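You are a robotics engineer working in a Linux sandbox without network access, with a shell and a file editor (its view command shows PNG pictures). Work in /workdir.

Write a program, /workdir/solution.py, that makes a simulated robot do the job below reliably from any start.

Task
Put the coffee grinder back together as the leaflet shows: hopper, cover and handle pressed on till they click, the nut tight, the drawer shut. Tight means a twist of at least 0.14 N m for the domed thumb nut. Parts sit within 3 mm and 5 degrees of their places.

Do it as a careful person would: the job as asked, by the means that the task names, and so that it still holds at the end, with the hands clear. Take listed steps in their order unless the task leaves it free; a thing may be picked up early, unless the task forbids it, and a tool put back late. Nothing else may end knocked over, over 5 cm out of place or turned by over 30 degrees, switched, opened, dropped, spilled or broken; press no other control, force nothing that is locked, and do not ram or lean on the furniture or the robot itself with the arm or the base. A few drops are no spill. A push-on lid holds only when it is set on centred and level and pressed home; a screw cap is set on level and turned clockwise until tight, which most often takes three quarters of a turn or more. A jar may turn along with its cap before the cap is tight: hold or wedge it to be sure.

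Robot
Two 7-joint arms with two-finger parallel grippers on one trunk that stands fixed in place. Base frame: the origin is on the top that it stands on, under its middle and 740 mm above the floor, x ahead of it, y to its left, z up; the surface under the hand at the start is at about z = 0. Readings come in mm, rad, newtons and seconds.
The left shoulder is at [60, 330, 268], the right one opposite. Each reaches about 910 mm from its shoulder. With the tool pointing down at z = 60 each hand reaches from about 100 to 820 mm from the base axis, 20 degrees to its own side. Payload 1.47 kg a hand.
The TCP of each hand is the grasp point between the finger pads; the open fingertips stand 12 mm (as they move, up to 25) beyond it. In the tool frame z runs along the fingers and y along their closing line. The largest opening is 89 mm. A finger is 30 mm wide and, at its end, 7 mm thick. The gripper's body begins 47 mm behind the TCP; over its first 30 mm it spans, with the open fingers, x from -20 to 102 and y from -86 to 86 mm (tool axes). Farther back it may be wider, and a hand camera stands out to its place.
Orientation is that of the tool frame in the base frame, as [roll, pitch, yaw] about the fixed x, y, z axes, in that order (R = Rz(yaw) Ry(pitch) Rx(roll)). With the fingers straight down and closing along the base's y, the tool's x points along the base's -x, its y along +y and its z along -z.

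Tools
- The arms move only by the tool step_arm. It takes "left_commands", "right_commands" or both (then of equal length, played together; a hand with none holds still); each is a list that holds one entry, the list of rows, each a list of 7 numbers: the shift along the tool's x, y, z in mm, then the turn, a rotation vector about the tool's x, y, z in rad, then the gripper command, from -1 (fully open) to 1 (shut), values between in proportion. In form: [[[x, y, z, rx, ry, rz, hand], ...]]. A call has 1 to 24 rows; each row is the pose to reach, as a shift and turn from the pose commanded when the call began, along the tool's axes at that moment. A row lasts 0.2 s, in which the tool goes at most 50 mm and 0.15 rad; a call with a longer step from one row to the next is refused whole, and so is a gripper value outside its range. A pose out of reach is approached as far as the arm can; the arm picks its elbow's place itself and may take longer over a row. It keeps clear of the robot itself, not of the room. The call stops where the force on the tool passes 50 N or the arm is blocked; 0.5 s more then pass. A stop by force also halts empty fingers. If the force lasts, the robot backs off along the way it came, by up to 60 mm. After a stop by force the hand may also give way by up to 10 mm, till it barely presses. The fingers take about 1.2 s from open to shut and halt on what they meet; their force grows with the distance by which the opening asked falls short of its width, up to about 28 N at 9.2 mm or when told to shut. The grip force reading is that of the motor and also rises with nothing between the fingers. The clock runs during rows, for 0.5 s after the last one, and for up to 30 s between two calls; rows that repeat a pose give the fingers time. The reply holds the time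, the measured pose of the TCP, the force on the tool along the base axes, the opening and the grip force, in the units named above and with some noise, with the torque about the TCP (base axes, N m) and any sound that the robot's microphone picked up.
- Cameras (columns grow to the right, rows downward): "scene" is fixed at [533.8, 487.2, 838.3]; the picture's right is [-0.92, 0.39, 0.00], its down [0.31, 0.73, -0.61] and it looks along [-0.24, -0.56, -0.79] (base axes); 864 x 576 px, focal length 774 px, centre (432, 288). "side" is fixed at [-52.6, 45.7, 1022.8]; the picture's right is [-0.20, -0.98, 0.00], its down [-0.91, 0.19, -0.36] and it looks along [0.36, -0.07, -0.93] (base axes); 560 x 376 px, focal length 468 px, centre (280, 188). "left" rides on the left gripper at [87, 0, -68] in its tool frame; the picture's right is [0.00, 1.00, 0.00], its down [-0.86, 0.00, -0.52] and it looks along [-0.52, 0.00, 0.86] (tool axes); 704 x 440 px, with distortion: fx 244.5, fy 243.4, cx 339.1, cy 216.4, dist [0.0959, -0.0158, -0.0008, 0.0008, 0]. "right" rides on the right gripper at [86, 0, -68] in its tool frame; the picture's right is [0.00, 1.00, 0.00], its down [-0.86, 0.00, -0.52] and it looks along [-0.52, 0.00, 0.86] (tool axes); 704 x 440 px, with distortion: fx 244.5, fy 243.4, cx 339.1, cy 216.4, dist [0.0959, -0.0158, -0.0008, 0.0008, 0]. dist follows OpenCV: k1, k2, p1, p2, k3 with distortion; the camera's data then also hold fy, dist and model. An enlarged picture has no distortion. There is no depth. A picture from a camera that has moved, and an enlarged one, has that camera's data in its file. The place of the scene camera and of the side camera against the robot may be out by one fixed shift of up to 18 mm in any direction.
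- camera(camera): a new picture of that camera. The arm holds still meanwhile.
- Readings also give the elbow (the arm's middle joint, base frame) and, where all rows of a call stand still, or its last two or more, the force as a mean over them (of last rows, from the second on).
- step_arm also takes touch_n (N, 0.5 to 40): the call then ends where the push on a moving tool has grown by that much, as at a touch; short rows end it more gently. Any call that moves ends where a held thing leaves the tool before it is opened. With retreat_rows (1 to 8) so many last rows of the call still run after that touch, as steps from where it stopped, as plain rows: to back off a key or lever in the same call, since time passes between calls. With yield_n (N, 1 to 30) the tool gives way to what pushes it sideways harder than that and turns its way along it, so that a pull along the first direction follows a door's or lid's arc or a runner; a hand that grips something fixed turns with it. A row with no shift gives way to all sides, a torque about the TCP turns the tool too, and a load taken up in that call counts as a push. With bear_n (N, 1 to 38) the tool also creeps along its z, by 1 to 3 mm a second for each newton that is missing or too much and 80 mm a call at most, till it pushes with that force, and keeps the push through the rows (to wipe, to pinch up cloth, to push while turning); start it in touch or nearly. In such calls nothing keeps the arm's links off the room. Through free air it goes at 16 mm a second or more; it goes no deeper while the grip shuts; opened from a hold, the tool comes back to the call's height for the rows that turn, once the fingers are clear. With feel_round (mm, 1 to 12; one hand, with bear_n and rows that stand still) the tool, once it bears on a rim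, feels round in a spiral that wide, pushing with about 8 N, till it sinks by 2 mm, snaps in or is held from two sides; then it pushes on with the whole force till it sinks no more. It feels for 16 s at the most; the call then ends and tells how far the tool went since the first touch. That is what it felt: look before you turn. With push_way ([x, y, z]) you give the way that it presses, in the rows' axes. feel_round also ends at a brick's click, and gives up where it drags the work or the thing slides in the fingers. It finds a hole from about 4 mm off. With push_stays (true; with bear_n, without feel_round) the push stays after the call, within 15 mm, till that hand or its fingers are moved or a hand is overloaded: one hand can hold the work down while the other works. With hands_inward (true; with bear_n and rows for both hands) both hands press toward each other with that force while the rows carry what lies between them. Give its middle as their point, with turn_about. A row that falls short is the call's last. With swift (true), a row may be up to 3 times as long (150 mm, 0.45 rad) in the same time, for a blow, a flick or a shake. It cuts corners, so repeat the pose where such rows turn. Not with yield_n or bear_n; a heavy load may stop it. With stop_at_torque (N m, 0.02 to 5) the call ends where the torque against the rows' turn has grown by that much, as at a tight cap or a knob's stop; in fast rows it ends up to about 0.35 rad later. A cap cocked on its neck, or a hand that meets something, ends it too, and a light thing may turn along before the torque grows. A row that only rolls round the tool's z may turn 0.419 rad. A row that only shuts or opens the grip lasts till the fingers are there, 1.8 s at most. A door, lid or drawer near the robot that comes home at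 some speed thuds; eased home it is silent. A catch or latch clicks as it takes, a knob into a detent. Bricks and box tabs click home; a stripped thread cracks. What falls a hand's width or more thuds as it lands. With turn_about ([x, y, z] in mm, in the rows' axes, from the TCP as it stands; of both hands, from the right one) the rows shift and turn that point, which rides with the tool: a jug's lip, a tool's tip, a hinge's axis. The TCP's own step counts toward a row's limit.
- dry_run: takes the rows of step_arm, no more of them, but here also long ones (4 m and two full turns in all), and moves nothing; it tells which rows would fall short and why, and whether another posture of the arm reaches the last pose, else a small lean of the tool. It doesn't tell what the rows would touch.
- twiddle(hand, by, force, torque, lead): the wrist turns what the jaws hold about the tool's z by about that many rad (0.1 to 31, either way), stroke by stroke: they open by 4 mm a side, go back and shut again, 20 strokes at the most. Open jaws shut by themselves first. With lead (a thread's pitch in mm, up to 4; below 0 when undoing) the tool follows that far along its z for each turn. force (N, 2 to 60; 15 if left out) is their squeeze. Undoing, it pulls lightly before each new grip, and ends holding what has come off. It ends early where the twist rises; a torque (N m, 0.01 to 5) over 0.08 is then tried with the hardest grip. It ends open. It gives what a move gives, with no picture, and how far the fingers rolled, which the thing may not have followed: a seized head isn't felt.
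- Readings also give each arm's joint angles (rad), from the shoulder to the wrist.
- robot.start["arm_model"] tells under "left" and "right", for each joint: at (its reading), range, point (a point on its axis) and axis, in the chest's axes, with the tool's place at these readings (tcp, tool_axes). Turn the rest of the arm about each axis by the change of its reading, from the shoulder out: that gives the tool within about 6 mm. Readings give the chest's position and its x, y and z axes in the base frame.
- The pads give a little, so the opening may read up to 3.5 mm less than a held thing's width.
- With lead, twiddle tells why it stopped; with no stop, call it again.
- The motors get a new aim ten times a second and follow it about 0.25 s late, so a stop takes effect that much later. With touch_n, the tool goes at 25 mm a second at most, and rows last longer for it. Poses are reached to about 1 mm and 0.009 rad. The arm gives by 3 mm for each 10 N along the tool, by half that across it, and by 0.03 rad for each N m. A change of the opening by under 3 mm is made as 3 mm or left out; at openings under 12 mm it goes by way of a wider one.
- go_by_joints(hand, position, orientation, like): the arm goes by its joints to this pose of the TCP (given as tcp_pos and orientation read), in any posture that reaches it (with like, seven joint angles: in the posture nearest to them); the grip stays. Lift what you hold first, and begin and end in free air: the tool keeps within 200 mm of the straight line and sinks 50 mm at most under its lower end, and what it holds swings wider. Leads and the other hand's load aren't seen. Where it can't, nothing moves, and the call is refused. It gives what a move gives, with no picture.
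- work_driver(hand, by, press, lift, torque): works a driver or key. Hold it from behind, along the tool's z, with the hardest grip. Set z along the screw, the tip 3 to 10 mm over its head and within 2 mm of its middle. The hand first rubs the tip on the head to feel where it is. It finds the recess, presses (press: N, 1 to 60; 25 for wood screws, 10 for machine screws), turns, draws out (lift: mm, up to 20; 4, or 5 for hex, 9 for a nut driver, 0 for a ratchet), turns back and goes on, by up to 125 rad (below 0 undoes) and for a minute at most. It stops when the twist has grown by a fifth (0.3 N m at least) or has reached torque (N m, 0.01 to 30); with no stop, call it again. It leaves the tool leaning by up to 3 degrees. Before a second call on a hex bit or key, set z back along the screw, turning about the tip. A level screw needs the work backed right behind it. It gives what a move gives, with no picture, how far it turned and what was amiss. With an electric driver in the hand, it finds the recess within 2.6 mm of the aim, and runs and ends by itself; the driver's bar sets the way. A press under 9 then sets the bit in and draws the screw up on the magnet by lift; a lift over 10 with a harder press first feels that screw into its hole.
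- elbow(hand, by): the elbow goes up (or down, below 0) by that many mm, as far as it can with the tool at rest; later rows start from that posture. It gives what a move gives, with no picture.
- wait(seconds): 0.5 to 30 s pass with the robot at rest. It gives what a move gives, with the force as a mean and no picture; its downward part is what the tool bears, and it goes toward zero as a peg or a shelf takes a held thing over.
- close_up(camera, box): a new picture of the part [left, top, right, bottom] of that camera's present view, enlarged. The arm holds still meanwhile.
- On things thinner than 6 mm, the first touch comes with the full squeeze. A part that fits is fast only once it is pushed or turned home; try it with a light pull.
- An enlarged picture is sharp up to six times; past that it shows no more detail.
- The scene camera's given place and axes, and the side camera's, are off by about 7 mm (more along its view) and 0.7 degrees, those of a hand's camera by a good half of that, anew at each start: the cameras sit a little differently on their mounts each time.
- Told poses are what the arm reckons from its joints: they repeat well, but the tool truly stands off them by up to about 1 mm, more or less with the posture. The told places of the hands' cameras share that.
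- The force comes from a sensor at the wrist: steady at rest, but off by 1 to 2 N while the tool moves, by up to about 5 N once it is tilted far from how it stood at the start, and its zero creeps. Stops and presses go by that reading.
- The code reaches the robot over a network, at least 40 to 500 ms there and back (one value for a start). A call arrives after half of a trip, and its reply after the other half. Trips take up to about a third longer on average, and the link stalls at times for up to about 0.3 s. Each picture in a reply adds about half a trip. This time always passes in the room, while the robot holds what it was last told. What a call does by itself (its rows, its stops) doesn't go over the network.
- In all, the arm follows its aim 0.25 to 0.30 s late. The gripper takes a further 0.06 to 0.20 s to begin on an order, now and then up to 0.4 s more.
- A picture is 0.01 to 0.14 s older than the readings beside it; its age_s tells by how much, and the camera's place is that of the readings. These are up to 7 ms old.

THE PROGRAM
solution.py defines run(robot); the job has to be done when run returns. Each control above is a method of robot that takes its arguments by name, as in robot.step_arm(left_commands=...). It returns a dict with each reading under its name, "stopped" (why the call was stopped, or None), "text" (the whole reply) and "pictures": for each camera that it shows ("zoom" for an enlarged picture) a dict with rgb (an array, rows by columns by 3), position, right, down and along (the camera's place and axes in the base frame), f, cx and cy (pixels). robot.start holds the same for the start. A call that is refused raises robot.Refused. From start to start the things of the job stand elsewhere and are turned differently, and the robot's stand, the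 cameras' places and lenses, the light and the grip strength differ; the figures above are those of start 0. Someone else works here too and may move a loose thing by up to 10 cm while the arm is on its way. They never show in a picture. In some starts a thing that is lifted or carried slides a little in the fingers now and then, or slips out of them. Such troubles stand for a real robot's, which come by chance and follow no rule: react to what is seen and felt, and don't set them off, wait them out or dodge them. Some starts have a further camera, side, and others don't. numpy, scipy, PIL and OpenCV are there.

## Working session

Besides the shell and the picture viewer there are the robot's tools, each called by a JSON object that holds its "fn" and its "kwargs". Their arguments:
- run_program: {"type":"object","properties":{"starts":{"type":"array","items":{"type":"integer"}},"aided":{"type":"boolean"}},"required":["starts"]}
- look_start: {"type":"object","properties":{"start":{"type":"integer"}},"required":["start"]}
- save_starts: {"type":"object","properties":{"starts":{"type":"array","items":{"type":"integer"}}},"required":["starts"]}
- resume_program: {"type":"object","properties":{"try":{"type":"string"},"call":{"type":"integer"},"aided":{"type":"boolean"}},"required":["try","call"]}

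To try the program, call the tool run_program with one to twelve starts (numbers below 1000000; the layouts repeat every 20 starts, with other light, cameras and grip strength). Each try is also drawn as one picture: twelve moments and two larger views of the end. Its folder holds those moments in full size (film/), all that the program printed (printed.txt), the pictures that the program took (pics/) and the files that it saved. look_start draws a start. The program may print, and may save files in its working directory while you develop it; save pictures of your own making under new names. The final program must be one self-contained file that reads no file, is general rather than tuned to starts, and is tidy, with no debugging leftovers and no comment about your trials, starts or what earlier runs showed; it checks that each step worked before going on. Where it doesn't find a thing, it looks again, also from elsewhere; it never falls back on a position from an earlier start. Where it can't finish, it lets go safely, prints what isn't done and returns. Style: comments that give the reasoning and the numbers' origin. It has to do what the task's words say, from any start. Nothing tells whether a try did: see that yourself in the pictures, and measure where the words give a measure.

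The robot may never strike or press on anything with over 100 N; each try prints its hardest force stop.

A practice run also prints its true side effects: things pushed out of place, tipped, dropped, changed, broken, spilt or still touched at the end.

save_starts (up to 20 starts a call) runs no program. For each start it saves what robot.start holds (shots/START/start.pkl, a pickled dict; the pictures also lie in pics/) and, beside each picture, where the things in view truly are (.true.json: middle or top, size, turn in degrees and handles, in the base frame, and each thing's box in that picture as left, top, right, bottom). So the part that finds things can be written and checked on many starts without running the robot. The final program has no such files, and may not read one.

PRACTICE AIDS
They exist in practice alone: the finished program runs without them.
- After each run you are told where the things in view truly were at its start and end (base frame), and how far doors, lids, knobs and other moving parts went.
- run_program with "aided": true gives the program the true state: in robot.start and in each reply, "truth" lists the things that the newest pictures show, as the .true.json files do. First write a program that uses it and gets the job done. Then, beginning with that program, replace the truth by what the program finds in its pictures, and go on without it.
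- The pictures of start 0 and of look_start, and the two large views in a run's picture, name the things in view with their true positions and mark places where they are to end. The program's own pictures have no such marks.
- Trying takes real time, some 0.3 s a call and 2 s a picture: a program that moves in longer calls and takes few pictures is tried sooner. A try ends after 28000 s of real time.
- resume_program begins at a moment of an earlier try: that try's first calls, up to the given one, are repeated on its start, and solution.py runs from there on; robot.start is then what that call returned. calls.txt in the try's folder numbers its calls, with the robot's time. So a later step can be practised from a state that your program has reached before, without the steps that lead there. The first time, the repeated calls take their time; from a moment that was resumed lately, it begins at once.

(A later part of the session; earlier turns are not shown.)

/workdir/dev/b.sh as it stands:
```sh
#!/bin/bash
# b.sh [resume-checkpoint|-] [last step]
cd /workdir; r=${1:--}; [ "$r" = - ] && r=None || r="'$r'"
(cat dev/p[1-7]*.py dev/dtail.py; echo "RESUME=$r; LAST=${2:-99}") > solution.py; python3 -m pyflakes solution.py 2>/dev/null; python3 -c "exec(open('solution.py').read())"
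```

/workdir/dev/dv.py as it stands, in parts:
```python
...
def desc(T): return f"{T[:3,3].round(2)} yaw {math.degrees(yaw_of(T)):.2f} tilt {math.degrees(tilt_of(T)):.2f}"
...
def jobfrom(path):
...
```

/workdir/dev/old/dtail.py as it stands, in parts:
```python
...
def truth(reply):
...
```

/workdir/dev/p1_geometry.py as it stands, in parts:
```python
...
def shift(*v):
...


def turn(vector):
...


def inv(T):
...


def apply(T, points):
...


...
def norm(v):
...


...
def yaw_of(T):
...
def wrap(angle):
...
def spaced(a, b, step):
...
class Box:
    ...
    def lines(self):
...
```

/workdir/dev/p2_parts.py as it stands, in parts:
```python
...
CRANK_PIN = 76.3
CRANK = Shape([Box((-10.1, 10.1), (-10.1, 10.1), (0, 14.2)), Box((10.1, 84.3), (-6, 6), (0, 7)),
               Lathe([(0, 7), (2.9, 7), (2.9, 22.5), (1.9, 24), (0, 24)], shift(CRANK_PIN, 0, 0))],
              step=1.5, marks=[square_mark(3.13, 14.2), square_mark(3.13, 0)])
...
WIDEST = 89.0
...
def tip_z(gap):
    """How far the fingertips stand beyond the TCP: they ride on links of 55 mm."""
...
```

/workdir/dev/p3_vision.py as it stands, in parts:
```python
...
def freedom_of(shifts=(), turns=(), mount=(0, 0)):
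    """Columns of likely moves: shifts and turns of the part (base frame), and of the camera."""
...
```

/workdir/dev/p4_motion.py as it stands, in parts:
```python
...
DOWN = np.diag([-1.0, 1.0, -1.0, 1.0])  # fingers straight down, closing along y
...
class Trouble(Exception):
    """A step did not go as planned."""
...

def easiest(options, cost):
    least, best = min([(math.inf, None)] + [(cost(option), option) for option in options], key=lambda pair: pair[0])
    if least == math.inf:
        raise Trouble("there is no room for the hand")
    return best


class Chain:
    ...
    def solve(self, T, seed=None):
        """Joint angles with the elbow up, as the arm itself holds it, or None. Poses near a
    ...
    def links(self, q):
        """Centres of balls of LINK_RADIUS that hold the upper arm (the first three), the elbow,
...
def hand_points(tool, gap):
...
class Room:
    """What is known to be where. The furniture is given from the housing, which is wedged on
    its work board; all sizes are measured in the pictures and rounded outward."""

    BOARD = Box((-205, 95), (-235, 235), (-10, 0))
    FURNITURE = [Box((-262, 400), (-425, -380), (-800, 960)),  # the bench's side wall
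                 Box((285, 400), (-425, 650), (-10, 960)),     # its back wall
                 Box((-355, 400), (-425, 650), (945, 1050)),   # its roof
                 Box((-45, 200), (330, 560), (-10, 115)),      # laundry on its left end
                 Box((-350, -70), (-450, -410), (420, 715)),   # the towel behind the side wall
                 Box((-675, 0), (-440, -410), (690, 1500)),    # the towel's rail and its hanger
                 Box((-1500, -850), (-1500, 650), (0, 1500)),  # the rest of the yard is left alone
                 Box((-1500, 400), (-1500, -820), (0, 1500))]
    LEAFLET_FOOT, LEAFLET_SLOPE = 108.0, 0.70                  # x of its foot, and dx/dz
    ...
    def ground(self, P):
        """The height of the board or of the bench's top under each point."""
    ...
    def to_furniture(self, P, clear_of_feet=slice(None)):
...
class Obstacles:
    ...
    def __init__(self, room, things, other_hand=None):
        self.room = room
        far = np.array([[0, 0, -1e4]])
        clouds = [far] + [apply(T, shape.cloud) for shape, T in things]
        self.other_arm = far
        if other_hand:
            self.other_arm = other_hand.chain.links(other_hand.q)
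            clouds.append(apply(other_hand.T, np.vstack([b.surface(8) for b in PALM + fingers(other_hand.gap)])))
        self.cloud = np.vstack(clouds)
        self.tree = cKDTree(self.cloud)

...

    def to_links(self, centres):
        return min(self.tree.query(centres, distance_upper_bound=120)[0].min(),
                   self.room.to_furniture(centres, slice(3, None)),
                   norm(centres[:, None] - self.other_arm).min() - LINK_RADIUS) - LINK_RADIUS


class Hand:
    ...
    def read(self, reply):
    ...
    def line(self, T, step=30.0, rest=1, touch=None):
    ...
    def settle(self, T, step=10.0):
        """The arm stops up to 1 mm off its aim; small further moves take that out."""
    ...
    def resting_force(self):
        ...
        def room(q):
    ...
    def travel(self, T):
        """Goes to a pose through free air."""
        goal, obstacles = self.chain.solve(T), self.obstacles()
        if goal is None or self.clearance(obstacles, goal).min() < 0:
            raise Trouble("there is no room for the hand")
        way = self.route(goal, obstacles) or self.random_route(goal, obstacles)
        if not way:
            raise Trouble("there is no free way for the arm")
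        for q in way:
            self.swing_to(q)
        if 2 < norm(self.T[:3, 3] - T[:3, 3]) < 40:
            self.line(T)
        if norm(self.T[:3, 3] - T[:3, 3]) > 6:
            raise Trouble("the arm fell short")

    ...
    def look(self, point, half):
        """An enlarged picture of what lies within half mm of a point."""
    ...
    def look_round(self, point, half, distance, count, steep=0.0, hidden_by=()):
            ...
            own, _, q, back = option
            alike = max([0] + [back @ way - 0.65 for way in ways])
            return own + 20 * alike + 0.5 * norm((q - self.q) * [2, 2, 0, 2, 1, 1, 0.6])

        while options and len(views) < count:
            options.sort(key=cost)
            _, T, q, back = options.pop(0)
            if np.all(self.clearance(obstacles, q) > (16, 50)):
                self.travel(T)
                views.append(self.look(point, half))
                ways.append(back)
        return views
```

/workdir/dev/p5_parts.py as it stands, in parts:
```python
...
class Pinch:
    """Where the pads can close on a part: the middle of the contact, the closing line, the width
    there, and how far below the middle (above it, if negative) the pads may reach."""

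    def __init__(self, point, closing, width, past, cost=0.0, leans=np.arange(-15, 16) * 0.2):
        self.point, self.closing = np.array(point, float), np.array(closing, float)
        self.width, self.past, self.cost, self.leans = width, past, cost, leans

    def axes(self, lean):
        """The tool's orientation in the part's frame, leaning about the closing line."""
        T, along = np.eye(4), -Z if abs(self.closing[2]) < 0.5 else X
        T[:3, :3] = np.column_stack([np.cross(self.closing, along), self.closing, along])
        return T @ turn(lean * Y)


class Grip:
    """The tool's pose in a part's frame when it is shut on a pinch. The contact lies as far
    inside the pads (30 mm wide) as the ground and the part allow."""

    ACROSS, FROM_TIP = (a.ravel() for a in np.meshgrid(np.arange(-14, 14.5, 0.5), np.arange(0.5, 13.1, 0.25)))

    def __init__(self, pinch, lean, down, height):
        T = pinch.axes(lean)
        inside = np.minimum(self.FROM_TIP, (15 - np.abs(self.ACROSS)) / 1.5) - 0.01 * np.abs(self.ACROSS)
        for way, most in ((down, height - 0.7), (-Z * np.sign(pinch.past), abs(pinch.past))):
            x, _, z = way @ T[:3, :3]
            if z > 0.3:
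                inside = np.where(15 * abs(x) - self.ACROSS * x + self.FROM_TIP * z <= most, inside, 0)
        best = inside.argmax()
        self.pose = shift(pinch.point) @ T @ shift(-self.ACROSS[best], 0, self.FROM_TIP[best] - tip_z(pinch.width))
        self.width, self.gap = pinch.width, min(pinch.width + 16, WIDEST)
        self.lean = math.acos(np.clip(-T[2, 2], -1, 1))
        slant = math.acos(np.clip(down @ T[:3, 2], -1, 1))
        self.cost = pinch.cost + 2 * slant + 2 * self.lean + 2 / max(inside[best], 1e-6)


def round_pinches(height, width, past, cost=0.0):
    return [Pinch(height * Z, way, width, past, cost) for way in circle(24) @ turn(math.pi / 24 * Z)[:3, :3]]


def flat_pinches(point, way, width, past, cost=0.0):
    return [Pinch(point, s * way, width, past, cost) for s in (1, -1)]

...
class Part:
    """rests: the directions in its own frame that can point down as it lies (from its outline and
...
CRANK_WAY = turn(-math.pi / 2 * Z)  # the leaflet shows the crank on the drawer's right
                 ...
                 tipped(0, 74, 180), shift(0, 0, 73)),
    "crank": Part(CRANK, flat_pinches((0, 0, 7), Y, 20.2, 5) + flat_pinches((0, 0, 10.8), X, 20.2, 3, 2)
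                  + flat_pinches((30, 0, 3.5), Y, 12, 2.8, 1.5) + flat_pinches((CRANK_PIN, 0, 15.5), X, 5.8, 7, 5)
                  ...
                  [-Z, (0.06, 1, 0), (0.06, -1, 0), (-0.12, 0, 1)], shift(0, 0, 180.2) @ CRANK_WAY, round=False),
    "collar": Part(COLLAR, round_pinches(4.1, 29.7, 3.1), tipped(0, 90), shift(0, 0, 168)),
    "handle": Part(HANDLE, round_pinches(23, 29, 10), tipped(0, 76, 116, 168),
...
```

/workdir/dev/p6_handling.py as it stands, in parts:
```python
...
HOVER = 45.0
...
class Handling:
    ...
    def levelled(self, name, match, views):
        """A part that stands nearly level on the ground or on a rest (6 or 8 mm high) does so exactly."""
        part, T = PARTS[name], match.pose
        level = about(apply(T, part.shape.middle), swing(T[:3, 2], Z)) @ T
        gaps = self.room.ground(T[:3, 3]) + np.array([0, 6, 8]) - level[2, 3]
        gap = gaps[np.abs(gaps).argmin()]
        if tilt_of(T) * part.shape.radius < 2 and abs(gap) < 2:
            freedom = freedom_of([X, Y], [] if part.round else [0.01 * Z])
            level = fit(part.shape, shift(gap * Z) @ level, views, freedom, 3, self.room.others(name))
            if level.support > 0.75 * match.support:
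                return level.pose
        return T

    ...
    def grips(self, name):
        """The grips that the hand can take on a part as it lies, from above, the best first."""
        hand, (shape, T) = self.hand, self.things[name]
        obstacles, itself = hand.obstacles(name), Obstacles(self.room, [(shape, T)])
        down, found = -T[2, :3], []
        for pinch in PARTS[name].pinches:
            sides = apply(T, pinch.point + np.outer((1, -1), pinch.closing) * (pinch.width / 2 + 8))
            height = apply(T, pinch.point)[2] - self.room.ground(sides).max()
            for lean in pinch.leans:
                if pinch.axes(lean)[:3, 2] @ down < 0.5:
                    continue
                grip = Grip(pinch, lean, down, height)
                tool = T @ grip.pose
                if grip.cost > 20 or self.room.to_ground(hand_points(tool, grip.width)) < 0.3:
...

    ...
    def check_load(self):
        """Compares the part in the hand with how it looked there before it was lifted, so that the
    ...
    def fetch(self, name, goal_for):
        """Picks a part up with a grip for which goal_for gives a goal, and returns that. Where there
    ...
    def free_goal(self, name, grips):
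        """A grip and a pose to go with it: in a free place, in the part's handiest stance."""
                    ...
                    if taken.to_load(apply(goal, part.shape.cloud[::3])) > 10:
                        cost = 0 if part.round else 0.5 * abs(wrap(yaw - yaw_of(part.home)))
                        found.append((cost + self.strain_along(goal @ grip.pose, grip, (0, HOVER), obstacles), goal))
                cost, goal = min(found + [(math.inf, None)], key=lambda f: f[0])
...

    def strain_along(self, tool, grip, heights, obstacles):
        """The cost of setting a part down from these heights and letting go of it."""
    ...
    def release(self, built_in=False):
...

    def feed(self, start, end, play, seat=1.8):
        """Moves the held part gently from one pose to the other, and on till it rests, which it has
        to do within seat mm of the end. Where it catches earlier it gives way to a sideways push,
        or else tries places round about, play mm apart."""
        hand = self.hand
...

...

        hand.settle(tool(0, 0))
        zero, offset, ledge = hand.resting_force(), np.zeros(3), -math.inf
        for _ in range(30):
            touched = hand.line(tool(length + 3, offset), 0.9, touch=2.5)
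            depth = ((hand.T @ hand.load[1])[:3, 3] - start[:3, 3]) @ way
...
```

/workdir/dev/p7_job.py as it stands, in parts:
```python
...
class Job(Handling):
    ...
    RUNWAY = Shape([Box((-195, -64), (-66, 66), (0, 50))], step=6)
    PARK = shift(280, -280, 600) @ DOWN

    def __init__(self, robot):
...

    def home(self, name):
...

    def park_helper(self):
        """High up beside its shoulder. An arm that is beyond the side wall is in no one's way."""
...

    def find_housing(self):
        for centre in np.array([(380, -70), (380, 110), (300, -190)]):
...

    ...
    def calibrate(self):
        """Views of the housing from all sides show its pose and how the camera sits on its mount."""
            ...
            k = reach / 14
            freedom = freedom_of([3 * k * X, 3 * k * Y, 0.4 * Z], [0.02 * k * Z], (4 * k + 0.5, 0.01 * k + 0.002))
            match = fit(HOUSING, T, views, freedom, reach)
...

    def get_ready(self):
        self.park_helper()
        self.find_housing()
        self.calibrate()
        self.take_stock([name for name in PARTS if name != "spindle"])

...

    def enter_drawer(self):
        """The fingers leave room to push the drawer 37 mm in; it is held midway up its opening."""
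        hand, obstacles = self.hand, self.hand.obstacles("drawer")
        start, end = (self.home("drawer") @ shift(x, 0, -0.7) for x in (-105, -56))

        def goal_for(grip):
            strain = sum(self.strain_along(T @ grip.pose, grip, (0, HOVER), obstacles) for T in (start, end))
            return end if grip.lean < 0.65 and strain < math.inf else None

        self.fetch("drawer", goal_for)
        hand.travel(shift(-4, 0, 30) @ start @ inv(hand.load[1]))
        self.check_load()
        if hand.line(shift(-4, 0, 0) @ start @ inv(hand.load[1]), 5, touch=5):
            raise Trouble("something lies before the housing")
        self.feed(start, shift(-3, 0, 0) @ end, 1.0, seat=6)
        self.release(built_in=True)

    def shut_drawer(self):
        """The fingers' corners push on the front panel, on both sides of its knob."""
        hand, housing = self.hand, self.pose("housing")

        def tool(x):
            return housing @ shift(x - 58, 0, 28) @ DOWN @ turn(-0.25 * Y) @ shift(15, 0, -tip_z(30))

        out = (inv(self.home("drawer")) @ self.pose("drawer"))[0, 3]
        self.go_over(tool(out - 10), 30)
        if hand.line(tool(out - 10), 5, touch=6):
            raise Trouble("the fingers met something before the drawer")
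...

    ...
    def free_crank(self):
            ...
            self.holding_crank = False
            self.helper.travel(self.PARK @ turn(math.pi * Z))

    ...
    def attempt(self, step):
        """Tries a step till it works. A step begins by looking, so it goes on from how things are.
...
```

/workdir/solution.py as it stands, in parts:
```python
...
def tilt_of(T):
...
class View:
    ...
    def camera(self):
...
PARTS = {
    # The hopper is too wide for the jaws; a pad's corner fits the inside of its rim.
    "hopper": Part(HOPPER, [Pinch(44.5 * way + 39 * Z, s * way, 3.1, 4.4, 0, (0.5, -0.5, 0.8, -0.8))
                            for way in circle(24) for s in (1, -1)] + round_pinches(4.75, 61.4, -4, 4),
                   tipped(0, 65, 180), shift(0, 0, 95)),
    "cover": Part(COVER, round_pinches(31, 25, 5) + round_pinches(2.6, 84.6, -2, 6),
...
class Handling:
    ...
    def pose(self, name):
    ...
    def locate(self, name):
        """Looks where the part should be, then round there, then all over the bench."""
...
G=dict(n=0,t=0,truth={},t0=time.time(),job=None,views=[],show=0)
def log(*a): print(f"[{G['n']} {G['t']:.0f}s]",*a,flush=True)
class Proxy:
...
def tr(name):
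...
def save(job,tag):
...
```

```bash
cd /workdir/dev; python3 - <<'EOF'
s=open('p5_parts.py').read()
a=s.index("class Grip:"); b=s.index("def round_pinches")
s=s[:a]+'''class Grip:
    """The tool's pose in a part's frame when it is shut on a pinch. The contact lies as far inside
    the pads (30 mm wide) as the pinch, the ground (height mm down) and the points nearby allow."""

    ACROSS, FROM_TIP = np.arange(-14, 14.5, 0.5)[:, None], np.arange(0.5, 13.1, 0.25)

    def __init__(self, pinch, lean, down, height, points):
        T = pinch.axes(lean)
        inside = np.minimum(self.FROM_TIP, (15 - np.abs(self.ACROSS)) / 1.5) - 0.01 * np.abs(self.ACROSS)
        for way, most in ((down, height - 0.7), (-Z * np.sign(pinch.past), abs(pinch.past))):
            x, y, z = way @ T[:3, :3]
            if z > 0.3:
                corner = 15 * abs(x) + abs(y) * (pinch.width / 2 + 7)
                inside = inside * (corner - self.ACROSS * x + self.FROM_TIP * z <= most)
        x, y, z = ((points - pinch.point) @ T[:3, :3]).T
        swept = (np.abs(np.abs(y) - pinch.width / 2 - 7) < 5) & (np.abs(x) < 31) & (z < 15)
        depth = np.where(np.abs(x[swept] + self.ACROSS) < 16, z[swept], 20).min(1, keepdims=True, initial=20)
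        inside = inside * (self.FROM_TIP <= depth - 1)
        i, j = np.unravel_index(inside.argmax(), inside.shape)
        self.pose = shift(pinch.point) @ T @ shift(-self.ACROSS[i, 0], 0, self.FROM_TIP[j] - tip_z(pinch.width))
        self.width, self.gap = pinch.width, min(pinch.width + 16, WIDEST)
        self.lean = math.acos(np.clip(-T[2, 2], -1, 1))
        slant = math.acos(np.clip(down @ T[:3, 2], -1, 1))
        self.cost = pinch.cost + 2 * slant + 2 * self.lean + 2 / max(inside[i, j], 1e-6)


'''+s[b:]
s=s.replace("how far below the middle (above it, if negative) the pads may reach.\"\"\"","how far below the middle (above it, if negative) the pads may reach to suit its seat.\"\"\"")
a=s.index('''    "crank": Part('''); b=s.index('''    "collar": Part(''')
s=s[:a]+'''    # Pinched along its length, at the hub or the pin, a crank that lies on its side can be stood up.
    "crank": Part(CRANK, flat_pinches((0, 0, 7), Y, 20.2, 5) + flat_pinches((30, 0, 3.5), Y, 12, 2.8, 1.5)
                  + flat_pinches((0, 0, 11.5), X, 20.2, 50, 3) + flat_pinches((CRANK_PIN, 0, 18), X, 5.8, 50, 5)
                  + flat_pinches((0, 0, 7.1), Z, 14.2, 50, 4) + flat_pinches((30, 0, 3.5), Z, 7, 50, 4),
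                  [-Z, (0.06, 1, 0), (0.06, -1, 0), (-0.12, 0, 1)], shift(0, 0, 180.2) @ CRANK_WAY, round=False),
'''+s[b:]
open('p5_parts.py','w').write(s)

s=open('p6_handling.py').read()
s=s.replace('''        down, found = -T[2, :3], []
''','''        nearby = apply(inv(T), np.vstack([obstacles.cloud, apply(self.room.bench, self.room.BOARD_EDGE)]))
        points = np.vstack([shape.cloud, nearby[norm(nearby - shape.middle) < shape.radius + 40]])
        down, found = -T[2, :3], []
''')
s=s.replace("grip = Grip(pinch, lean, down, height)","grip = Grip(pinch, lean, down, height, points)")
s=s.replace('''            sides = apply(T, pinch.point + np.outer((1, -1), pinch.closing) * (pinch.width / 2 + 8))
            height = apply(T, pinch.point)[2] - self.room.ground(sides).max()
''','''            height = apply(T, pinch.point)[2] - self.room.ground(apply(T, pinch.point))
''')
s=s.replace('''        gaps = self.room.ground(T[:3, 3]) + np.array''','''        gaps = self.room.ground(apply(T, part.shape.middle)) + np.array''')
s=s.replace('''                        cost = 0 if part.round else 0.5 * abs(wrap(yaw - yaw_of(part.home)))
''','''                        # A part that has to be left lying shows its top to the arm, for the next grip.
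                        cost = 3 * (1 - goal[:3, 2] @ (-0.6, 0.8, 0))
                        if not part.round and rest is part.rests[0]:
                            cost = 0.5 * abs(wrap(yaw - yaw_of(part.home)))
''')
s=s.replace('''    def feed(self, start, end, play, seat=1.8):
        """Moves the held part gently from one pose to the other, and on till it rests, which it has
        to do within seat mm of the end. Where it catches earlier it gives way to a sideways push,
        or else tries places round about, play mm apart."""''','''    def feed(self, start, end, zero, play, seat, touch=2.5):
        """Moves the held part gently from one pose to the other, and on till it rests, which it has
        to do within seat mm of the end. Where it catches earlier it gives way to a sideways push,
        or else tries places round about, play mm apart. zero is the force that it read in free air."""''')
s=s.replace('''        zero, offset, ledge = hand.resting_force(), np.zeros(3), -math.inf
''','''        offset, ledge = np.zeros(3), -math.inf
''')
s=s.replace("0.9, touch=2.5)","0.9, touch=touch)")
open('p6_handling.py','w').write(s)

s=open('p4_motion.py').read()
s=s.replace('''    FURNITURE = [''','''    BOARD_EDGE = np.vstack([spaced(a, b, 2) for a, b in BOARD.lines() if a[2] == b[2] == 0])
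    FURNITURE = [''')
s=s.replace('''        self.other_arm = far
        if other_hand:
            self.other_arm = other_hand.chain.links(other_hand.q)
''','''        self.other_arm = self.other_hand = far
        if other_hand:
            self.other_arm = other_hand.chain.links(other_hand.q)
            self.other_hand = hand_points(other_hand.T, other_hand.gap)[::4]
''')
s=s.replace('''    def to_links(self, centres):
        return min(self.tree.query(centres, distance_upper_bound=120)[0].min(),
                   self.room.to_furniture(centres, slice(3, None)),
''','''    def to_links(self, centres):
        """The robot itself refuses to bring an arm within some 55 mm of the other hand."""
        return min(self.tree.query(centres, distance_upper_bound=120)[0].min(),
                   self.room.to_furniture(centres, slice(3, None)),
                   norm(centres[:, None] - self.other_hand).min() - 60,
''')
s=s.replace('''                self.travel(T)
                views.append(self.look(point, half))
''','''                try:
                    self.travel(T)
                except NoRoom:
                    continue
                views.append(self.look(point, half))
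''')
s=s.replace('''def easiest(''','''class NoRoom(Trouble):
    """The arm can't get to where it should."""


def easiest(''')
s=s.replace('raise Trouble("there is no room for the hand")','raise NoRoom("there is no room for the hand")').replace('raise Trouble("there is no free way for the arm")','raise NoRoom("there is no free way for the arm")').replace('raise Trouble("the arm fell short")','raise NoRoom("the arm fell short")')
open('p4_motion.py','w').write(s)

s=open('p7_job.py').read()
s=s.replace("freedom_of([3 * k * X, 3 * k * Y, 0.4 * Z]","freedom_of([3 * k * X, 3 * k * Y, 0.15 * Z]")
s=s.replace('''    PARK = shift(280, -280, 600) @ DOWN
''','''    # The right hand waits high up, pointing forward and down, with its camera on top.
    PARK = shift(280, -280, 800) @ turn(-1.1 * Y) @ turn(math.pi * Z) @ DOWN @ shift(0, 0, 247)
''')
s=s.replace("self.helper.travel(self.PARK @ turn(math.pi * Z))","self.helper.travel(self.PARK)")
a=s.index("    def enter_drawer"); b=s.index("    def shut_drawer")
s=s[:a]+'''    def enter_drawer(self):
        """The opening has only about 1 mm of play in height, so the drawer's far end first feels for
        the sill that juts out 10 mm under it. The fingers leave room to push it 37 mm in."""
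        hand, obstacles = self.hand, self.hand.obstacles("drawer")
        start, end = (self.home("drawer") @ shift(x, 0, -1) for x in (-97.5, -56))

        def goal_for(grip):
            strain = sum(self.strain_along(T @ grip.pose, grip, (0, HOVER), obstacles) for T in (start, end))
            return end if grip.lean < 0.65 and strain < math.inf else None

        self.fetch("drawer", goal_for)
        hand.travel(shift(-10, 0, 25) @ start @ inv(hand.load[1]))
        self.check_load()
        tool = start @ inv(hand.load[1])
        hand.settle(shift(-10, 0, 8) @ tool, 5)
        zero = hand.resting_force()
        if hand.line(shift(8 * Z) @ tool, 2, touch=3):
            raise Trouble("something stands before the housing")
        hand.line(shift(-6 * Z) @ tool, 0.7, touch=1.5)
        # The arm gives by 0.3 mm a newton, and the drawer's far end by as much again.
        lift = 0.6 * max((hand.resting_force() - zero)[2], 0) + 0.3 + (hand.T - tool)[2, 3]
        if abs(lift) > 4.5:
            raise Trouble("the drawer does not find its sill")
        self.feed(shift(lift * Z) @ start, shift(-3, 0, lift) @ end, zero, 0.8, seat=6, touch=4)
        self.release(built_in=True)

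'''+s[b:]
s=s.replace('''        self.check_load()
        self.feed(start, end, play, short)
''','''        self.check_load()
        self.feed(start, end, hand.resting_force(), play, short)
''')
open('p7_job.py','w').write(s)
EOF
python3 - <<'EOF'
import os; os.chdir('/workdir/dev')
exec(open('dv.py').read())
job=jobfrom('038_start2/ck_7.pkl')
t=time.time(); g=job.grips('crank'); print([(round(x.lean,2),round(x.cost,1),x.width) for x in g],time.time()-t)
grip,goal=job.free_goal('crank',g); print(grip.lean,grip.width,desc(goal),time.time()-t)
print(desc(Job.PARK),Job.PARK[:3,:3],job.helper.chain.solve(Job.PARK),job.helper.chain.links(job.helper.chain.solve(Job.PARK))[-3:],hand_points(Job.PARK,89).min(0),hand_points(Job.PARK,89).max(0))
for s in range(20):
    st=pickle.load(open(f'/workdir/shots/{s}/start.pkl','rb')); print(s,st['right_tcp_pos'],st['right_orientation'],st['right_joint angles'][6],st['left_tcp_pos'])
EOF
```

```text
[(1.57, np.float64(10.0), 7), (1.57, np.float64(10.1), 7), (1.57, np.float64(10.6), 7), (1.57, np.float64(10.8), 7), (1.57, np.float64(10.8), 7), (1.57, np.float64(13.2), 7)] 0.17347931861877441
1.5707963267948966 7 [331.85  87.09  21.04] yaw 56.57 tilt 90.00 0.2688627243041992
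[ 500.13 -280.    687.96] yaw -0.00 tilt 116.97 [[ 0.45 -0.    0.89]
 [-0.   -1.    0.  ]
 [ 0.89 -0.   -0.45]] [-0.09 -0.56  0.15  1.78  0.    0.82  0.09] [[ 245.66 -286.28  732.44]
 [ 280.01 -279.66  799.87]
 [ 323.23 -279.67  777.85]] [ 317.11 -366.5   666.3 ] [ 517.33 -193.5   820.56]
0 [306.2, -347.2, 382.2] [3.141, 0.0, -3.14] 2.574 [390.7, -25.5, 390.4]
1 [320.7, -391.0, 357.2] [3.141, 0.002, 3.14] 2.464 [387.0, -60.8, 292.8]
2 [211.9, -581.1, 308.1] [3.141, 0.0, 3.141] -3.06 [384.9, 72.4, 333.3]
3 [303.9, -348.1, 356.2] [3.14, 0.0, -3.142] 2.409 [462.6, -8.9, 303.0]
4 [336.5, -317.6, 371.0] [-3.14, 0.0, -3.14] -2.658 [390.4, -23.3, 360.0]
5 [201.5, -588.1, 352.0] [-3.141, 0.002, 3.141] -3.06 [392.0, 4.3, 391.7]
6 [365.4, -389.5, 352.9] [3.141, 0.0, 3.141] 2.621 [462.9, 3.2, 334.8]
7 [314.8, -339.2, 334.0] [-3.142, 0.0, 3.141] 2.419 [515.3, 11.6, 329.3]
8 [331.4, -322.6, 358.8] [3.141, 0.0, -3.14] 2.7 [319.2, 27.8, 397.0]
9 [186.8, -711.0, 267.5] [-3.135, 0.0, 3.142] -0.51 [384.4, -76.2, 366.7]
10 [400.1, -353.4, 289.1] [-3.142, 0.0, -3.14] 2.698 [462.2, 23.4, 323.5]
11 [317.9, -229.2, 375.6] [-3.14, 0.0, -3.141] -2.651 [319.2, 31.1, 368.8]
12 [372.9, -273.8, 329.6] [-3.141, 0.0, -3.142] 2.791 [385.4, 68.0, 291.8]
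13 [390.2, -364.1, 317.6] [-3.141, 0.0, 3.141] 2.658 [317.8, -40.4, 396.9]
14 [320.9, -224.1, 373.6] [3.141, 0.0, 3.142] -2.653 [387.0, 59.0, 289.6]
15 [197.8, -589.3, 342.8] [-3.141, 0.0, 3.141] -3.061 [386.4, 62.4, 313.5]
16 [351.5, -402.0, 324.4] [3.142, 0.0, -3.142] 2.594 [391.1, -26.1, 381.0]
17 [414.2, -337.4, 303.5] [-3.141, 0.002, 3.14] 2.705 [387.1, 61.7, 328.8]
18 [380.5, -349.5, 347.4] [3.14, 0.003, 3.14] 2.655 [462.9, 22.6, 311.7]
19 [350.3, -302.4, 328.7] [3.142, 0.0, -3.141] 2.761 [391.6, -1.8, 385.8]
```

```bash
cd /workdir/dev; python3 - <<'EOF'
s=open('p7_job.py').read()
a=s.index("    def park_helper"); b=s.index("    def find_housing")
s=s[:a]+s[b:]
s=s.replace('''        self.park_helper()
        self.find_housing()
        self.calibrate()
''','''        """The right hand first rises out of the view, unless it is beyond the side wall anyway."""
        in_the_way = self.helper.T[1, 3] > -480
        if in_the_way and self.helper.T[2, 3] < 500:
            self.helper.line(shift(280, -280, 560) @ DOWN, 40)
        self.find_housing()
        if in_the_way:
            self.helper.travel(self.PARK)
        self.calibrate()
''')
open('p7_job.py','w').write(s)
EOF
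./b.sh - 0; cat >> ../solution.py <<'EOF'
def run(robot):
    job=G['job']=Job(Proxy(robot,robot.start))
    if not job.attempt(job.get_ready): return
    job.robot.camera(camera='scene'); truth={n:t for n,(_,t) in G['truth'].items()}
    for n in PARTS:
        if n not in job.things or n=='crank' or tilt_of(job.pose(n))>0.08 or (n in truth and norm(apply(job.pose(n),PARTS[n].shape.middle)-truth[n]['centre'])>4):
            log('--- closer',n,n in job.things and apply(job.pose(n),PARTS[n].shape.middle).round(),tr(n))
            try: job.locate(n)
            except Trouble as e: log('TROUBLE',e)
    save(job,0)
    truth.update({n:t for n,(_,t) in G['truth'].items()})
    print('\n'*40)
    for n in PARTS:
        if n in job.things:
            e=apply(job.pose(n),PARTS[n].shape.middle)-truth[n]['centre']; dt=math.degrees(tilt_of(job.pose(n)))-truth[n].get('tilt',0)
            if norm(e)>3 or abs(dt)>5: print('BAD',n,e.round(1),round(dt))
        else: print('MISSING',n)
    print(' '*1500)
EOF
```

```text
(no output)
```

{"fn": "run_program", "kwargs": {"starts": [21,27,31,36,29,30], "aided": true}}

```text
start 21: the program ran to its end; ended at 154 s after 78 calls; force stops 0; side effects: none; picture: runs/040_start21/film.png
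truly, at the start (base frame, mm): grounds drawer middle [208.0, -316.0, 29.0], turned 177.0 degrees; burr ring middle [230.0, 183.0, 16.0], turned -176.0 degrees; burr spindle middle [425.0, -230.0, 86.0], turned -90.0 degrees; knurled collar middle [425.0, -300.0, 20.0], turned -90.0 degrees; fibre washer middle [365.0, -300.0, 20.0], turned -90.0 degrees; grinder crank middle [350.0, -332.0, 24.0], turned 124.0 degrees; bean hopper middle [202.0, -128.0, 32.0], turned -155.0 degrees; hopper cover middle [293.0, 65.0, 29.0], turned -90.0 degrees; domed thumb nut middle [432.0, -389.0, 10.0], turned 73.0 degrees; crank handle middle [175.0, 7.0, 27.0], turned 109.0 degrees; grinder housing middle [370.0, -105.0, 58.0], turned -90.0 degrees; coffee grinder work board middle [315.0, -105.0, 21.0], turned -90.0 degrees; blue hand towel middle [158.0, -537.0, 585.0], its own corners [[285.0, -536.0, 433.0], [48.0, -529.0, 444.0], [23.0, -540.0, 456.0], [293.0, -547.0, 461.0]], 6% lying open; coffee grinder leaflet middle [588.0, -262.0, 133.0], turned -91.0 degrees
truly, at the end (base frame, mm): grounds drawer middle [208.0, -316.0, 29.0], turned 177.0 degrees; burr ring middle [230.0, 183.0, 16.0], turned -176.0 degrees; burr spindle middle [425.0, -230.0, 86.0], turned -90.0 degrees; knurled collar middle [425.0, -300.0, 20.0], turned -90.0 degrees; fibre washer middle [365.0, -300.0, 20.0], turned -90.0 degrees; grinder crank middle [350.0, -332.0, 24.0], turned 124.0 degrees; bean hopper middle [202.0, -128.0, 32.0], turned -155.0 degrees; hopper cover middle [293.0, 65.0, 29.0], turned -90.0 degrees; domed thumb nut middle [432.0, -389.0, 10.0], turned 73.0 degrees; crank handle middle [175.0, 7.0, 27.0], turned 109.0 degrees; grinder housing middle [370.0, -105.0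, 58.0], turned -90.0 degrees; coffee grinder work board middle [315.0, -105.0, 21.0], turned -90.0 degrees; coffee grinder leaflet middle [588.0, -262.0, 133.0], turned -91.0 degrees; blue hand towel middle [158.0, -537.0, 585.0], its own corners [[285.0, -536.0, 433.0], [48.0, -529.0, 444.0], [23.0, -540.0, 456.0], [293.0, -547.0, 461.0]], 6% lying open
(0.39 e34 [ 365. -299.   19.] t3) (0.26 e20 [ 434. -389.    2.] t22) (0.06 e-5 [166.  76.   8.] t21)
[68 107s]  matches nut False (0.42 e32 [ 434. -389.    7.] t2) (0.12 e2 [  92. -371.    6.] t26) (0.09 e-1 [235. 146.  10.] t10)
[69 107s] --- closer crank [ 350. -332.   23.] TRUE [350.0, -332.0, 24.0] y124.0 t13
[77 151s]  fit look_closely crank 0.37 e249 [ 350.6 -331.5   23.7] y124.5 t12.5 moved [0.3 0.2 0.8] 0.9deg TRUE [350.0, -332.0, 24.0] y124.0 t13
[77 151s]  matches crank True (0.41 e97 [ 351. -332.   24.] t12) (0.25 e39 [ 351. -330.   10.] t172) (0.19 e24 [ 341. -316.   28.] t13)
[77 151s]  fit look_closely crank 0.37 e248 [ 350.6 -331.5   23.7] y124.5 t12.5 moved [-0.   0.   0.1] 0.1deg TRUE [350.0, -332.0, 24.0] y124.0 t13
[77 151s]  fit look_closely crank 0.22 e97 [ 351.  -329.8    9.9] y124.1 t172.5 moved [-0.1 -0.1 -0.2] 0.8deg TRUE [350.0, -332.0, 24.0] y124.0 t13
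[78 154s] CHECKPOINT 0 real 223 cpu 41









































BAD nut [ 1.6 -0.3 -3.5] 2

start 27: the program ran to its end; ended at 174 s after 80 calls; force stops 0; side effects: none; picture: runs/040_start27/film.png
truly, at the start (base frame, mm): grounds drawer middle [243.0, -288.0, 29.0], turned 134.0 degrees; burr ring middle [279.0, -48.0, 26.0], turned 119.0 degrees; burr spindle middle [475.0, -180.0, 86.0], turned -90.0 degrees; knurled collar middle [475.0, -250.0, 20.0], turned -90.0 degrees; fibre washer middle [439.0, -258.0, 12.0], turned -91.0 degrees; grinder crank middle [389.0, -271.0, 24.0], turned -112.0 degrees; bean hopper middle [516.0, 180.0, 27.0], turned -87.0 degrees; hopper cover middle [297.0, 112.0, 29.0], turned 81.0 degrees; domed thumb nut middle [502.0, -309.0, 10.0], turned -59.0 degrees; crank handle middle [248.0, 229.0, 17.0], turned -38.0 degrees; grinder housing middle [420.0, -55.0, 58.0], turned -90.0 degrees; coffee grinder work board middle [365.0, -55.0, 21.0], turned -90.0 degrees; coffee grinder leaflet middle [630.0, -220.0, 133.0], turned -90.0 degrees
truly, at the end (base frame, mm): grounds drawer middle [243.0, -288.0, 29.0], turned 134.0 degrees; burr ring middle [279.0, -48.0, 26.0], turned 119.0 degrees; burr spindle middle [475.0, -180.0, 86.0], turned -90.0 degrees; knurled collar middle [475.0, -250.0, 20.0], turned -90.0 degrees; fibre washer middle [439.0, -258.0, 12.0], turned -91.0 degrees; grinder crank middle [389.0, -271.0, 24.0], turned -112.0 degrees; bean hopper middle [516.0, 180.0, 27.0], turned -87.0 degrees; hopper cover middle [297.0, 112.0, 29.0], turned 81.0 degrees; domed thumb nut middle [502.0, -309.0, 10.0], turned -59.0 degrees; crank handle middle [248.0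, 229.0, 17.0], turned -38.0 degrees; grinder housing middle [420.0, -55.0, 58.0], turned -90.0 degrees; coffee grinder work board middle [365.0, -55.0, 21.0], turned -90.0 degrees; coffee grinder leaflet middle [630.0, -220.0, 133.0], turned -90.0 degrees
113s] --- closer hopper [517. 180.  27.] TRUE [516.0, 180.0, 27.0] y-87.0 t12
[70 155s]  fit look_closely hopper 0.30 e194 [517.  179.7  27.1] y0.1 t11.7 moved [-0.3 -0.   0.5] 0.2deg TRUE [516.0, 180.0, 27.0] y-87.0 t12
[70 155s] --- closer crank [ 391. -271.   24.] TRUE [389.0, -271.0, 24.0] y-112.0 t42
[79 171s]  fit look_closely crank 0.42 e294 [ 390.7 -271.5   24.4] y-111.6 t41.3 moved [-0.3  0.   0.7] 1.2deg TRUE [389.0, -271.0, 24.0] y-112.0 t42
[79 171s]  matches crank True (0.43 e102 [ 391. -271.   24.] t41) (0.18 e22 [ 396. -272.   18.] t89) (0.16 e18 [ 380. -266.   21.] t44)
[79 171s]  fit look_closely crank 0.42 e294 [ 390.7 -271.5   24.4] y-111.6 t41.3 moved [-0.1 -0.   0.4] 0.4deg TRUE [389.0, -271.0, 24.0] y-112.0 t42
[79 171s]  fit look_closely crank 0.20 e84 [ 395.6 -272.2   17.7] y-111.8 t87.3 moved [-0.1  0.3 -0.1] 2.1deg TRUE [389.0, -271.0, 24.0] y-112.0 t42
[80 173s] CHECKPOINT 0 real 275 cpu 86









































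BAD nut [ 2.1 -1.1 -2.2] 1

start 31: the program ran to its end; ended at 164 s after 86 calls; force stops 0; side effects: none; picture: runs/040_start31/film.png
truly, at the start (base frame, mm): grounds drawer middle [273.0, -180.0, 29.0], turned 37.0 degrees; burr ring middle [186.0, 39.0, 23.0], turned 60.0 degrees; burr spindle middle [475.0, -180.0, 86.0], turned -90.0 degrees; knurled collar middle [475.0, -250.0, 20.0], turned -90.0 degrees; fibre washer middle [415.0, -250.0, 20.0], turned -90.0 degrees; grinder crank middle [373.0, -210.0, 30.0], turned -90.0 degrees; bean hopper middle [274.0, 237.0, 22.0], turned 10.0 degrees; hopper cover middle [507.0, 147.0, 27.0], turned -55.0 degrees; domed thumb nut middle [478.0, -339.0, 10.0], turned 135.0 degrees; crank handle middle [483.0, 38.0, 27.0], turned 86.0 degrees; grinder housing middle [420.0, -55.0, 58.0], turned -90.0 degrees; coffee grinder work board middle [365.0, -55.0, 21.0], turned -90.0 degrees; coffee grinder leaflet middle [630.0, -220.0, 133.0], turned -90.0 degrees
truly, at the end (base frame, mm): grounds drawer middle [273.0, -180.0, 29.0], turned 37.0 degrees; burr ring middle [186.0, 39.0, 23.0], turned 60.0 degrees; burr spindle middle [475.0, -180.0, 86.0], turned -90.0 degrees; knurled collar middle [475.0, -250.0, 20.0], turned -90.0 degrees; fibre washer middle [415.0, -250.0, 20.0], turned -90.0 degrees; grinder crank middle [373.0, -210.0, 30.0], turned -90.0 degrees; bean hopper middle [274.0, 237.0, 22.0], turned 10.0 degrees; hopper cover middle [507.0, 147.0, 27.0], turned -55.0 degrees; domed thumb nut middle [478.0, -339.0, 10.0], turned 135.0 degrees; crank handle middle [483.0, 38.0, 27.0], turned 86.0 degrees; grinder housing middle [420.0, -55.0, 58.0], turned -90.0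 degrees; coffee grinder work board middle [365.0, -55.0, 21.0], turned -90.0 degrees; coffee grinder leaflet middle [630.0, -220.0, 133.0], turned -90.0 degrees
k_closely ring 0.53 e308 [187.1  39.2  23.6] y179.9 t74.8 moved [ 0.8 -0.3  0.9] 0.3deg TRUE [186.0, 39.0, 23.0] y60.0 t75
[77 150s] --- closer crank [ 374. -209.   30.] TRUE [373.0, -210.0, 30.0] y-90.0 t0
[85 161s]  fit look_closely crank 0.45 e312 [ 373.4 -209.2   30.2] y-90.1 t0.3 moved [-0.1 -0.3  0.2] 0.7deg TRUE [373.0, -210.0, 30.0] y-90.0 t0
[85 161s]  matches crank True (0.52 e126 [ 373. -209.   30.] t1) (0.37 e68 [ 374. -209.   13.] t178) (0.29 e50 [ 382. -209.   22.] t89)
[85 161s]  fit look_closely crank 0.47 e313 [ 373.5 -209.2   30.2] y-90.1 t0.3 moved [ 0.1 -0.   0.3] 0.7deg TRUE [373.0, -210.0, 30.0] y-90.0 t0
[85 161s]  fit look_closely crank 0.27 e131 [ 373.7 -208.7   13.4] y-90.2 t178.5 moved [0.  0.  0.1] 0.4deg TRUE [373.0, -210.0, 30.0] y-90.0 t0
[85 161s]  fit levelled crank 0.47 e309 [ 373.4 -209.2   30. ] y-90.1 t0.0 moved [-0. -0.  0.] 0.0deg TRUE [373.0, -210.0, 30.0] y-90.0 t0
[86 164s] CHECKPOINT 0 real 247 cpu 52

start 36: the program ran to its end; ended at 146 s after 78 calls; force stops 0; side effects: none; picture: runs/040_start36/film.png
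truly, at the start (base frame, mm): grounds drawer middle [226.0, -227.0, 29.0], turned 98.0 degrees; burr ring middle [203.0, -74.0, 22.0], turned 66.0 degrees; burr spindle middle [475.0, -230.0, 86.0], turned -90.0 degrees; knurled collar middle [475.0, -300.0, 20.0], turned -90.0 degrees; fibre washer middle [415.0, -300.0, 20.0], turned -90.0 degrees; grinder crank middle [373.0, -260.0, 30.0], turned -90.0 degrees; bean hopper middle [473.0, 113.0, 32.0], turned -157.0 degrees; hopper cover middle [229.0, 173.0, 20.0], turned 135.0 degrees; domed thumb nut middle [403.0, -366.0, 10.0], turned 34.0 degrees; crank handle middle [310.0, -104.0, 27.0], turned 101.0 degrees; blue hand towel middle [208.0, -537.0, 585.0], its own corners [[335.0, -536.0, 433.0], [98.0, -529.0, 444.0], [73.0, -540.0, 456.0], [343.0, -547.0, 461.0]], 6% lying open; grinder housing middle [420.0, -105.0, 58.0], turned -90.0 degrees; coffee grinder work board middle [365.0, -105.0, 21.0], turned -90.0 degrees; coffee grinder leaflet middle [630.0, -270.0, 133.0], turned -90.0 degrees
truly, at the end (base frame, mm): grounds drawer middle [226.0, -227.0, 29.0], turned 98.0 degrees; burr ring middle [203.0, -74.0, 22.0], turned 66.0 degrees; burr spindle middle [475.0, -230.0, 86.0], turned -90.0 degrees; knurled collar middle [475.0, -300.0, 20.0], turned -90.0 degrees; fibre washer middle [415.0, -300.0, 20.0], turned -90.0 degrees; grinder crank middle [373.0, -260.0, 30.0], turned -90.0 degrees; bean hopper middle [473.0, 113.0, 32.0], turned -157.0 degrees; hopper cover middle [229.0, 173.0, 20.0], turned 135.0 degrees; domed thumb nut middle [403.0, -366.0, 10.0], turned 34.0 degrees; crank handle middle [310.0, -104.0, 27.0], turned 101.0 degrees; grinder housing middle [420.0, -105.0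, 58.0], turned -90.0 degrees; coffee grinder work board middle [365.0, -105.0, 21.0], turned -90.0 degrees; coffee grinder leaflet middle [630.0, -270.0, 133.0], turned -90.0 degrees; blue hand towel middle [208.0, -537.0, 585.0], its own corners [[335.0, -536.0, 433.0], [98.0, -529.0, 444.0], [73.0, -540.0, 456.0], [343.0, -547.0, 461.0]], 6% lying open
 t23.5 moved [ 0.4 -0.5  0.8] 0.1deg TRUE [203.0, -74.0, 22.0] y66.0 t23
[70 133s] --- closer crank [ 374. -259.   30.] TRUE [373.0, -260.0, 30.0] y-90.0 t0
[77 144s]  fit look_closely crank 0.42 e263 [ 374.  -259.2   30. ] y-89.8 t0.3 moved [ 0.2 -0.7  0.5] 0.4deg TRUE [373.0, -260.0, 30.0] y-90.0 t0
[77 144s]  matches crank True (0.47 e107 [ 374. -259.   30.] t0) (0.30 e49 [ 374. -258.   16.] t174) (0.20 e28 [ 367. -259.   20.] t91)
[77 144s]  fit look_closely crank 0.42 e264 [ 374.  -259.2   30. ] y-89.9 t0.3 moved [-0.  0.  0.] 0.1deg TRUE [373.0, -260.0, 30.0] y-90.0 t0
[77 144s]  fit look_closely crank 0.21 e78 [ 374.  -258.1   16.4] y-89.7 t174.5 moved [-0.1 -0.   0.1] 0.6deg TRUE [373.0, -260.0, 30.0] y-90.0 t0
[77 144s]  fit levelled crank 0.41 e259 [ 374.  -259.1   30. ] y-89.8 t0.0 moved [0. 0. 0.] 0.0deg TRUE [373.0, -260.0, 30.0] y-90.0 t0
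[78 146s] CHECKPOINT 0 real 211 cpu 42









































BAD drawer [2.6 1.7 0.6] 0
BAD nut [ 2.2  0.4 -3.1] 1

start 29: the program ran to its end; ended at 165 s after 91 calls; force stops 0; side effects: none; picture: runs/040_start29/film.png
truly, at the start (base frame, mm): grounds drawer middle [212.0, -352.0, 28.0], turned -136.0 degrees; burr ring middle [172.0, 152.0, 16.0], turned -123.0 degrees; burr spindle middle [425.0, -230.0, 86.0], turned -90.0 degrees; knurled collar middle [425.0, -300.0, 20.0], turned -90.0 degrees; fibre washer middle [365.0, -300.0, 20.0], turned -90.0 degrees; grinder crank middle [312.0, -240.0, 22.0], turned 178.0 degrees; bean hopper middle [337.0, 167.0, 22.0], turned 28.0 degrees; hopper cover middle [183.0, -144.0, 29.0], turned -176.0 degrees; domed thumb nut middle [352.0, -394.0, 10.0], turned -146.0 degrees; crank handle middle [152.0, -60.0, 17.0], turned 53.0 degrees; blue hand towel middle [158.0, -538.0, 585.0], its own corners [[285.0, -536.0, 433.0], [48.0, -539.0, 445.0], [23.0, -544.0, 456.0], [293.0, -546.0, 461.0]], 6% lying open; grinder housing middle [370.0, -105.0, 58.0], turned -90.0 degrees; coffee grinder leaflet middle [585.0, -256.0, 133.0], turned -88.0 degrees; coffee grinder work board middle [315.0, -105.0, 21.0], turned -90.0 degrees
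truly, at the end (base frame, mm): grounds drawer middle [212.0, -352.0, 28.0], turned -136.0 degrees; burr ring middle [172.0, 152.0, 16.0], turned -123.0 degrees; burr spindle middle [425.0, -230.0, 86.0], turned -90.0 degrees; knurled collar middle [425.0, -300.0, 20.0], turned -90.0 degrees; fibre washer middle [365.0, -300.0, 20.0], turned -90.0 degrees; grinder crank middle [312.0, -240.0, 22.0], turned 178.0 degrees; bean hopper middle [337.0, 167.0, 22.0], turned 28.0 degrees; hopper cover middle [183.0, -144.0, 29.0], turned -176.0 degrees; domed thumb nut middle [352.0, -394.0, 10.0], turned -146.0 degrees; crank handle middle [152.0, -60.0, 17.0], turned 53.0 degrees; grinder housing middle [370.0, -105.0, 58.0], turned -90.0 degrees; coffee grinder work board middle [315.0, -105.0, 21.0], turned -90.0 degrees; coffee grinder leaflet middle [585.0, -256.0, 133.0], turned -88.0 degrees; blue hand towel middle [158.0, -538.0, 585.0], its own corners [[285.0, -536.0, 433.0], [48.0, -539.0, 445.0], [23.0, -544.0, 456.0], [293.0, -546.0, 461.0]], 6% lying open
1 -0.  -0.2] 0.1deg TRUE [212.0, -352.0, 28.0] y-136.0 t8
[80 152s] --- closer crank [ 311. -240.   22.] TRUE [312.0, -240.0, 22.0] y178.0 t0
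[86 162s]  fit look_closely crank 0.43 e282 [ 311.8 -240.5   21.4] y177.5 t0.4 moved [ 0.5 -0.  -0.4] 0.3deg TRUE [312.0, -240.0, 22.0] y178.0 t0
[86 162s]  matches crank True (0.45 e101 [ 312. -240.   21.] t1) (0.31 e56 [ 312. -241.   12.] t179) (0.18 e25 [ 312. -247.   24.] t54)
[86 162s]  fit look_closely crank 0.44 e279 [ 311.8 -240.5   21.5] y177.5 t0.7 moved [ 0.  -0.1  0.1] 0.8deg TRUE [312.0, -240.0, 22.0] y178.0 t0
[86 162s]  fit look_closely crank 0.31 e164 [ 311.7 -240.4   11.7] y178.0 t179.5 moved [ 0.1  0.2 -0.2] 0.4deg TRUE [312.0, -240.0, 22.0] y178.0 t0
[86 162s]  fit levelled crank 0.41 e267 [ 311.8 -240.5   22. ] y177.6 t0.0 moved [0.1 0.  0. ] 0.0deg TRUE [312.0, -240.0, 22.0] y178.0 t0
[87 165s] CHECKPOINT 0 real 835 cpu 45









































BAD drawer [ -2.7  -2.2 -11.7] 164
BAD nut [-0.3 -1.3 -3.3] 1

start 30: the program ran to its end; ended at 184 s after 86 calls; force stops 0; side effects: none; picture: runs/040_start30/film.png
truly, at the start (base frame, mm): grounds drawer middle [279.0, -308.0, 27.0], turned 50.0 degrees; burr ring middle [217.0, -71.0, 26.0], turned 1.0 degrees; burr spindle middle [475.0, -180.0, 86.0], turned -90.0 degrees; knurled collar middle [475.0, -250.0, 20.0], turned -90.0 degrees; fibre washer middle [415.0, -250.0, 20.0], turned -90.0 degrees; grinder crank middle [394.0, -149.0, 22.0], turned 10.0 degrees; bean hopper middle [522.0, 113.0, 30.0], turned -130.0 degrees; hopper cover middle [274.0, 47.0, 29.0], turned 81.0 degrees; domed thumb nut middle [439.0, -303.0, 10.0], turned 36.0 degrees; crank handle middle [327.0, 225.0, 17.0], turned 42.0 degrees; blue hand towel middle [208.0, -487.0, 585.0], its own corners [[335.0, -486.0, 433.0], [98.0, -479.0, 444.0], [73.0, -490.0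, 456.0], [343.0, -497.0, 461.0]], 6% lying open; grinder housing middle [420.0, -55.0, 58.0], turned -90.0 degrees; coffee grinder work board middle [365.0, -55.0, 21.0], turned -90.0 degrees; coffee grinder leaflet middle [628.0, -218.0, 133.0], turned -90.0 degrees
truly, at the end (base frame, mm): grounds drawer middle [279.0, -308.0, 27.0], turned 50.0 degrees; burr ring middle [217.0, -71.0, 26.0], turned 1.0 degrees; burr spindle middle [475.0, -180.0, 86.0], turned -90.0 degrees; knurled collar middle [475.0, -250.0, 20.0], turned -90.0 degrees; fibre washer middle [415.0, -250.0, 20.0], turned -90.0 degrees; grinder crank middle [394.0, -149.0, 22.0], turned 10.0 degrees; bean hopper middle [522.0, 113.0, 30.0], turned -130.0 degrees; hopper cover middle [274.0, 47.0, 29.0], turned 81.0 degrees; domed thumb nut middle [439.0, -303.0, 10.0], turned 36.0 degrees; crank handle middle [327.0, 225.0, 17.0], turned 42.0 degrees; grinder housing middle [420.0, -55.0, 58.0], turned -90.0 degrees; coffee grinder work board middle [365.0, -55.0, 21.0], turned -90.0 degrees; coffee grinder leaflet middle [628.0, -218.0, 133.0], turned -90.0 degrees; blue hand towel middle [208.0, -487.0, 585.0], its own corners [[335.0, -486.0, 433.0], [98.0, -479.0, 444.0], [73.0, -490.0, 456.0], [343.0, -497.0, 461.0]], 6% lying open
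0.24 e177 [ 265.  -297.5   29. ] y-40.2 t8.0 moved [-0.1  0.  -0.1] 0.1deg TRUE [279.0, -308.0, 27.0] y50.0 t8
[78 167s] --- closer crank [ 393. -150.   21.] TRUE [394.0, -149.0, 22.0] y10.0 t0
[85 181s]  fit look_closely crank 0.39 e252 [ 393.2 -149.9   22.2] y9.5 t1.1 moved [0.1 0.1 1.7] 0.4deg TRUE [394.0, -149.0, 22.0] y10.0 t0
[85 181s]  matches crank True (0.41 e92 [ 393. -150.   22.] t1) (0.22 e33 [ 393. -149.   12.] t177) (0.19 e24 [ 413. -146.   22.] t3)
[85 181s]  fit look_closely crank 0.39 e253 [ 393.2 -149.9   22.2] y9.5 t1.1 moved [ 0.  -0.   0.1] 0.3deg TRUE [394.0, -149.0, 22.0] y10.0 t0
[85 181s]  fit look_closely crank 0.17 e58 [ 392.8 -148.8   11.5] y11.8 t178.0 moved [-0.1  0.1 -0.1] 0.7deg TRUE [394.0, -149.0, 22.0] y10.0 t0
[85 181s]  fit levelled crank 0.38 e242 [ 393.2 -149.9   22. ] y9.4 t0.0 moved [ 0. -0.  0.] 0.1deg TRUE [394.0, -149.0, 22.0] y10.0 t0
[86 184s] CHECKPOINT 0 real 253 cpu 44









































BAD nut [ 0.2 -1.7 -2.6] 1
```

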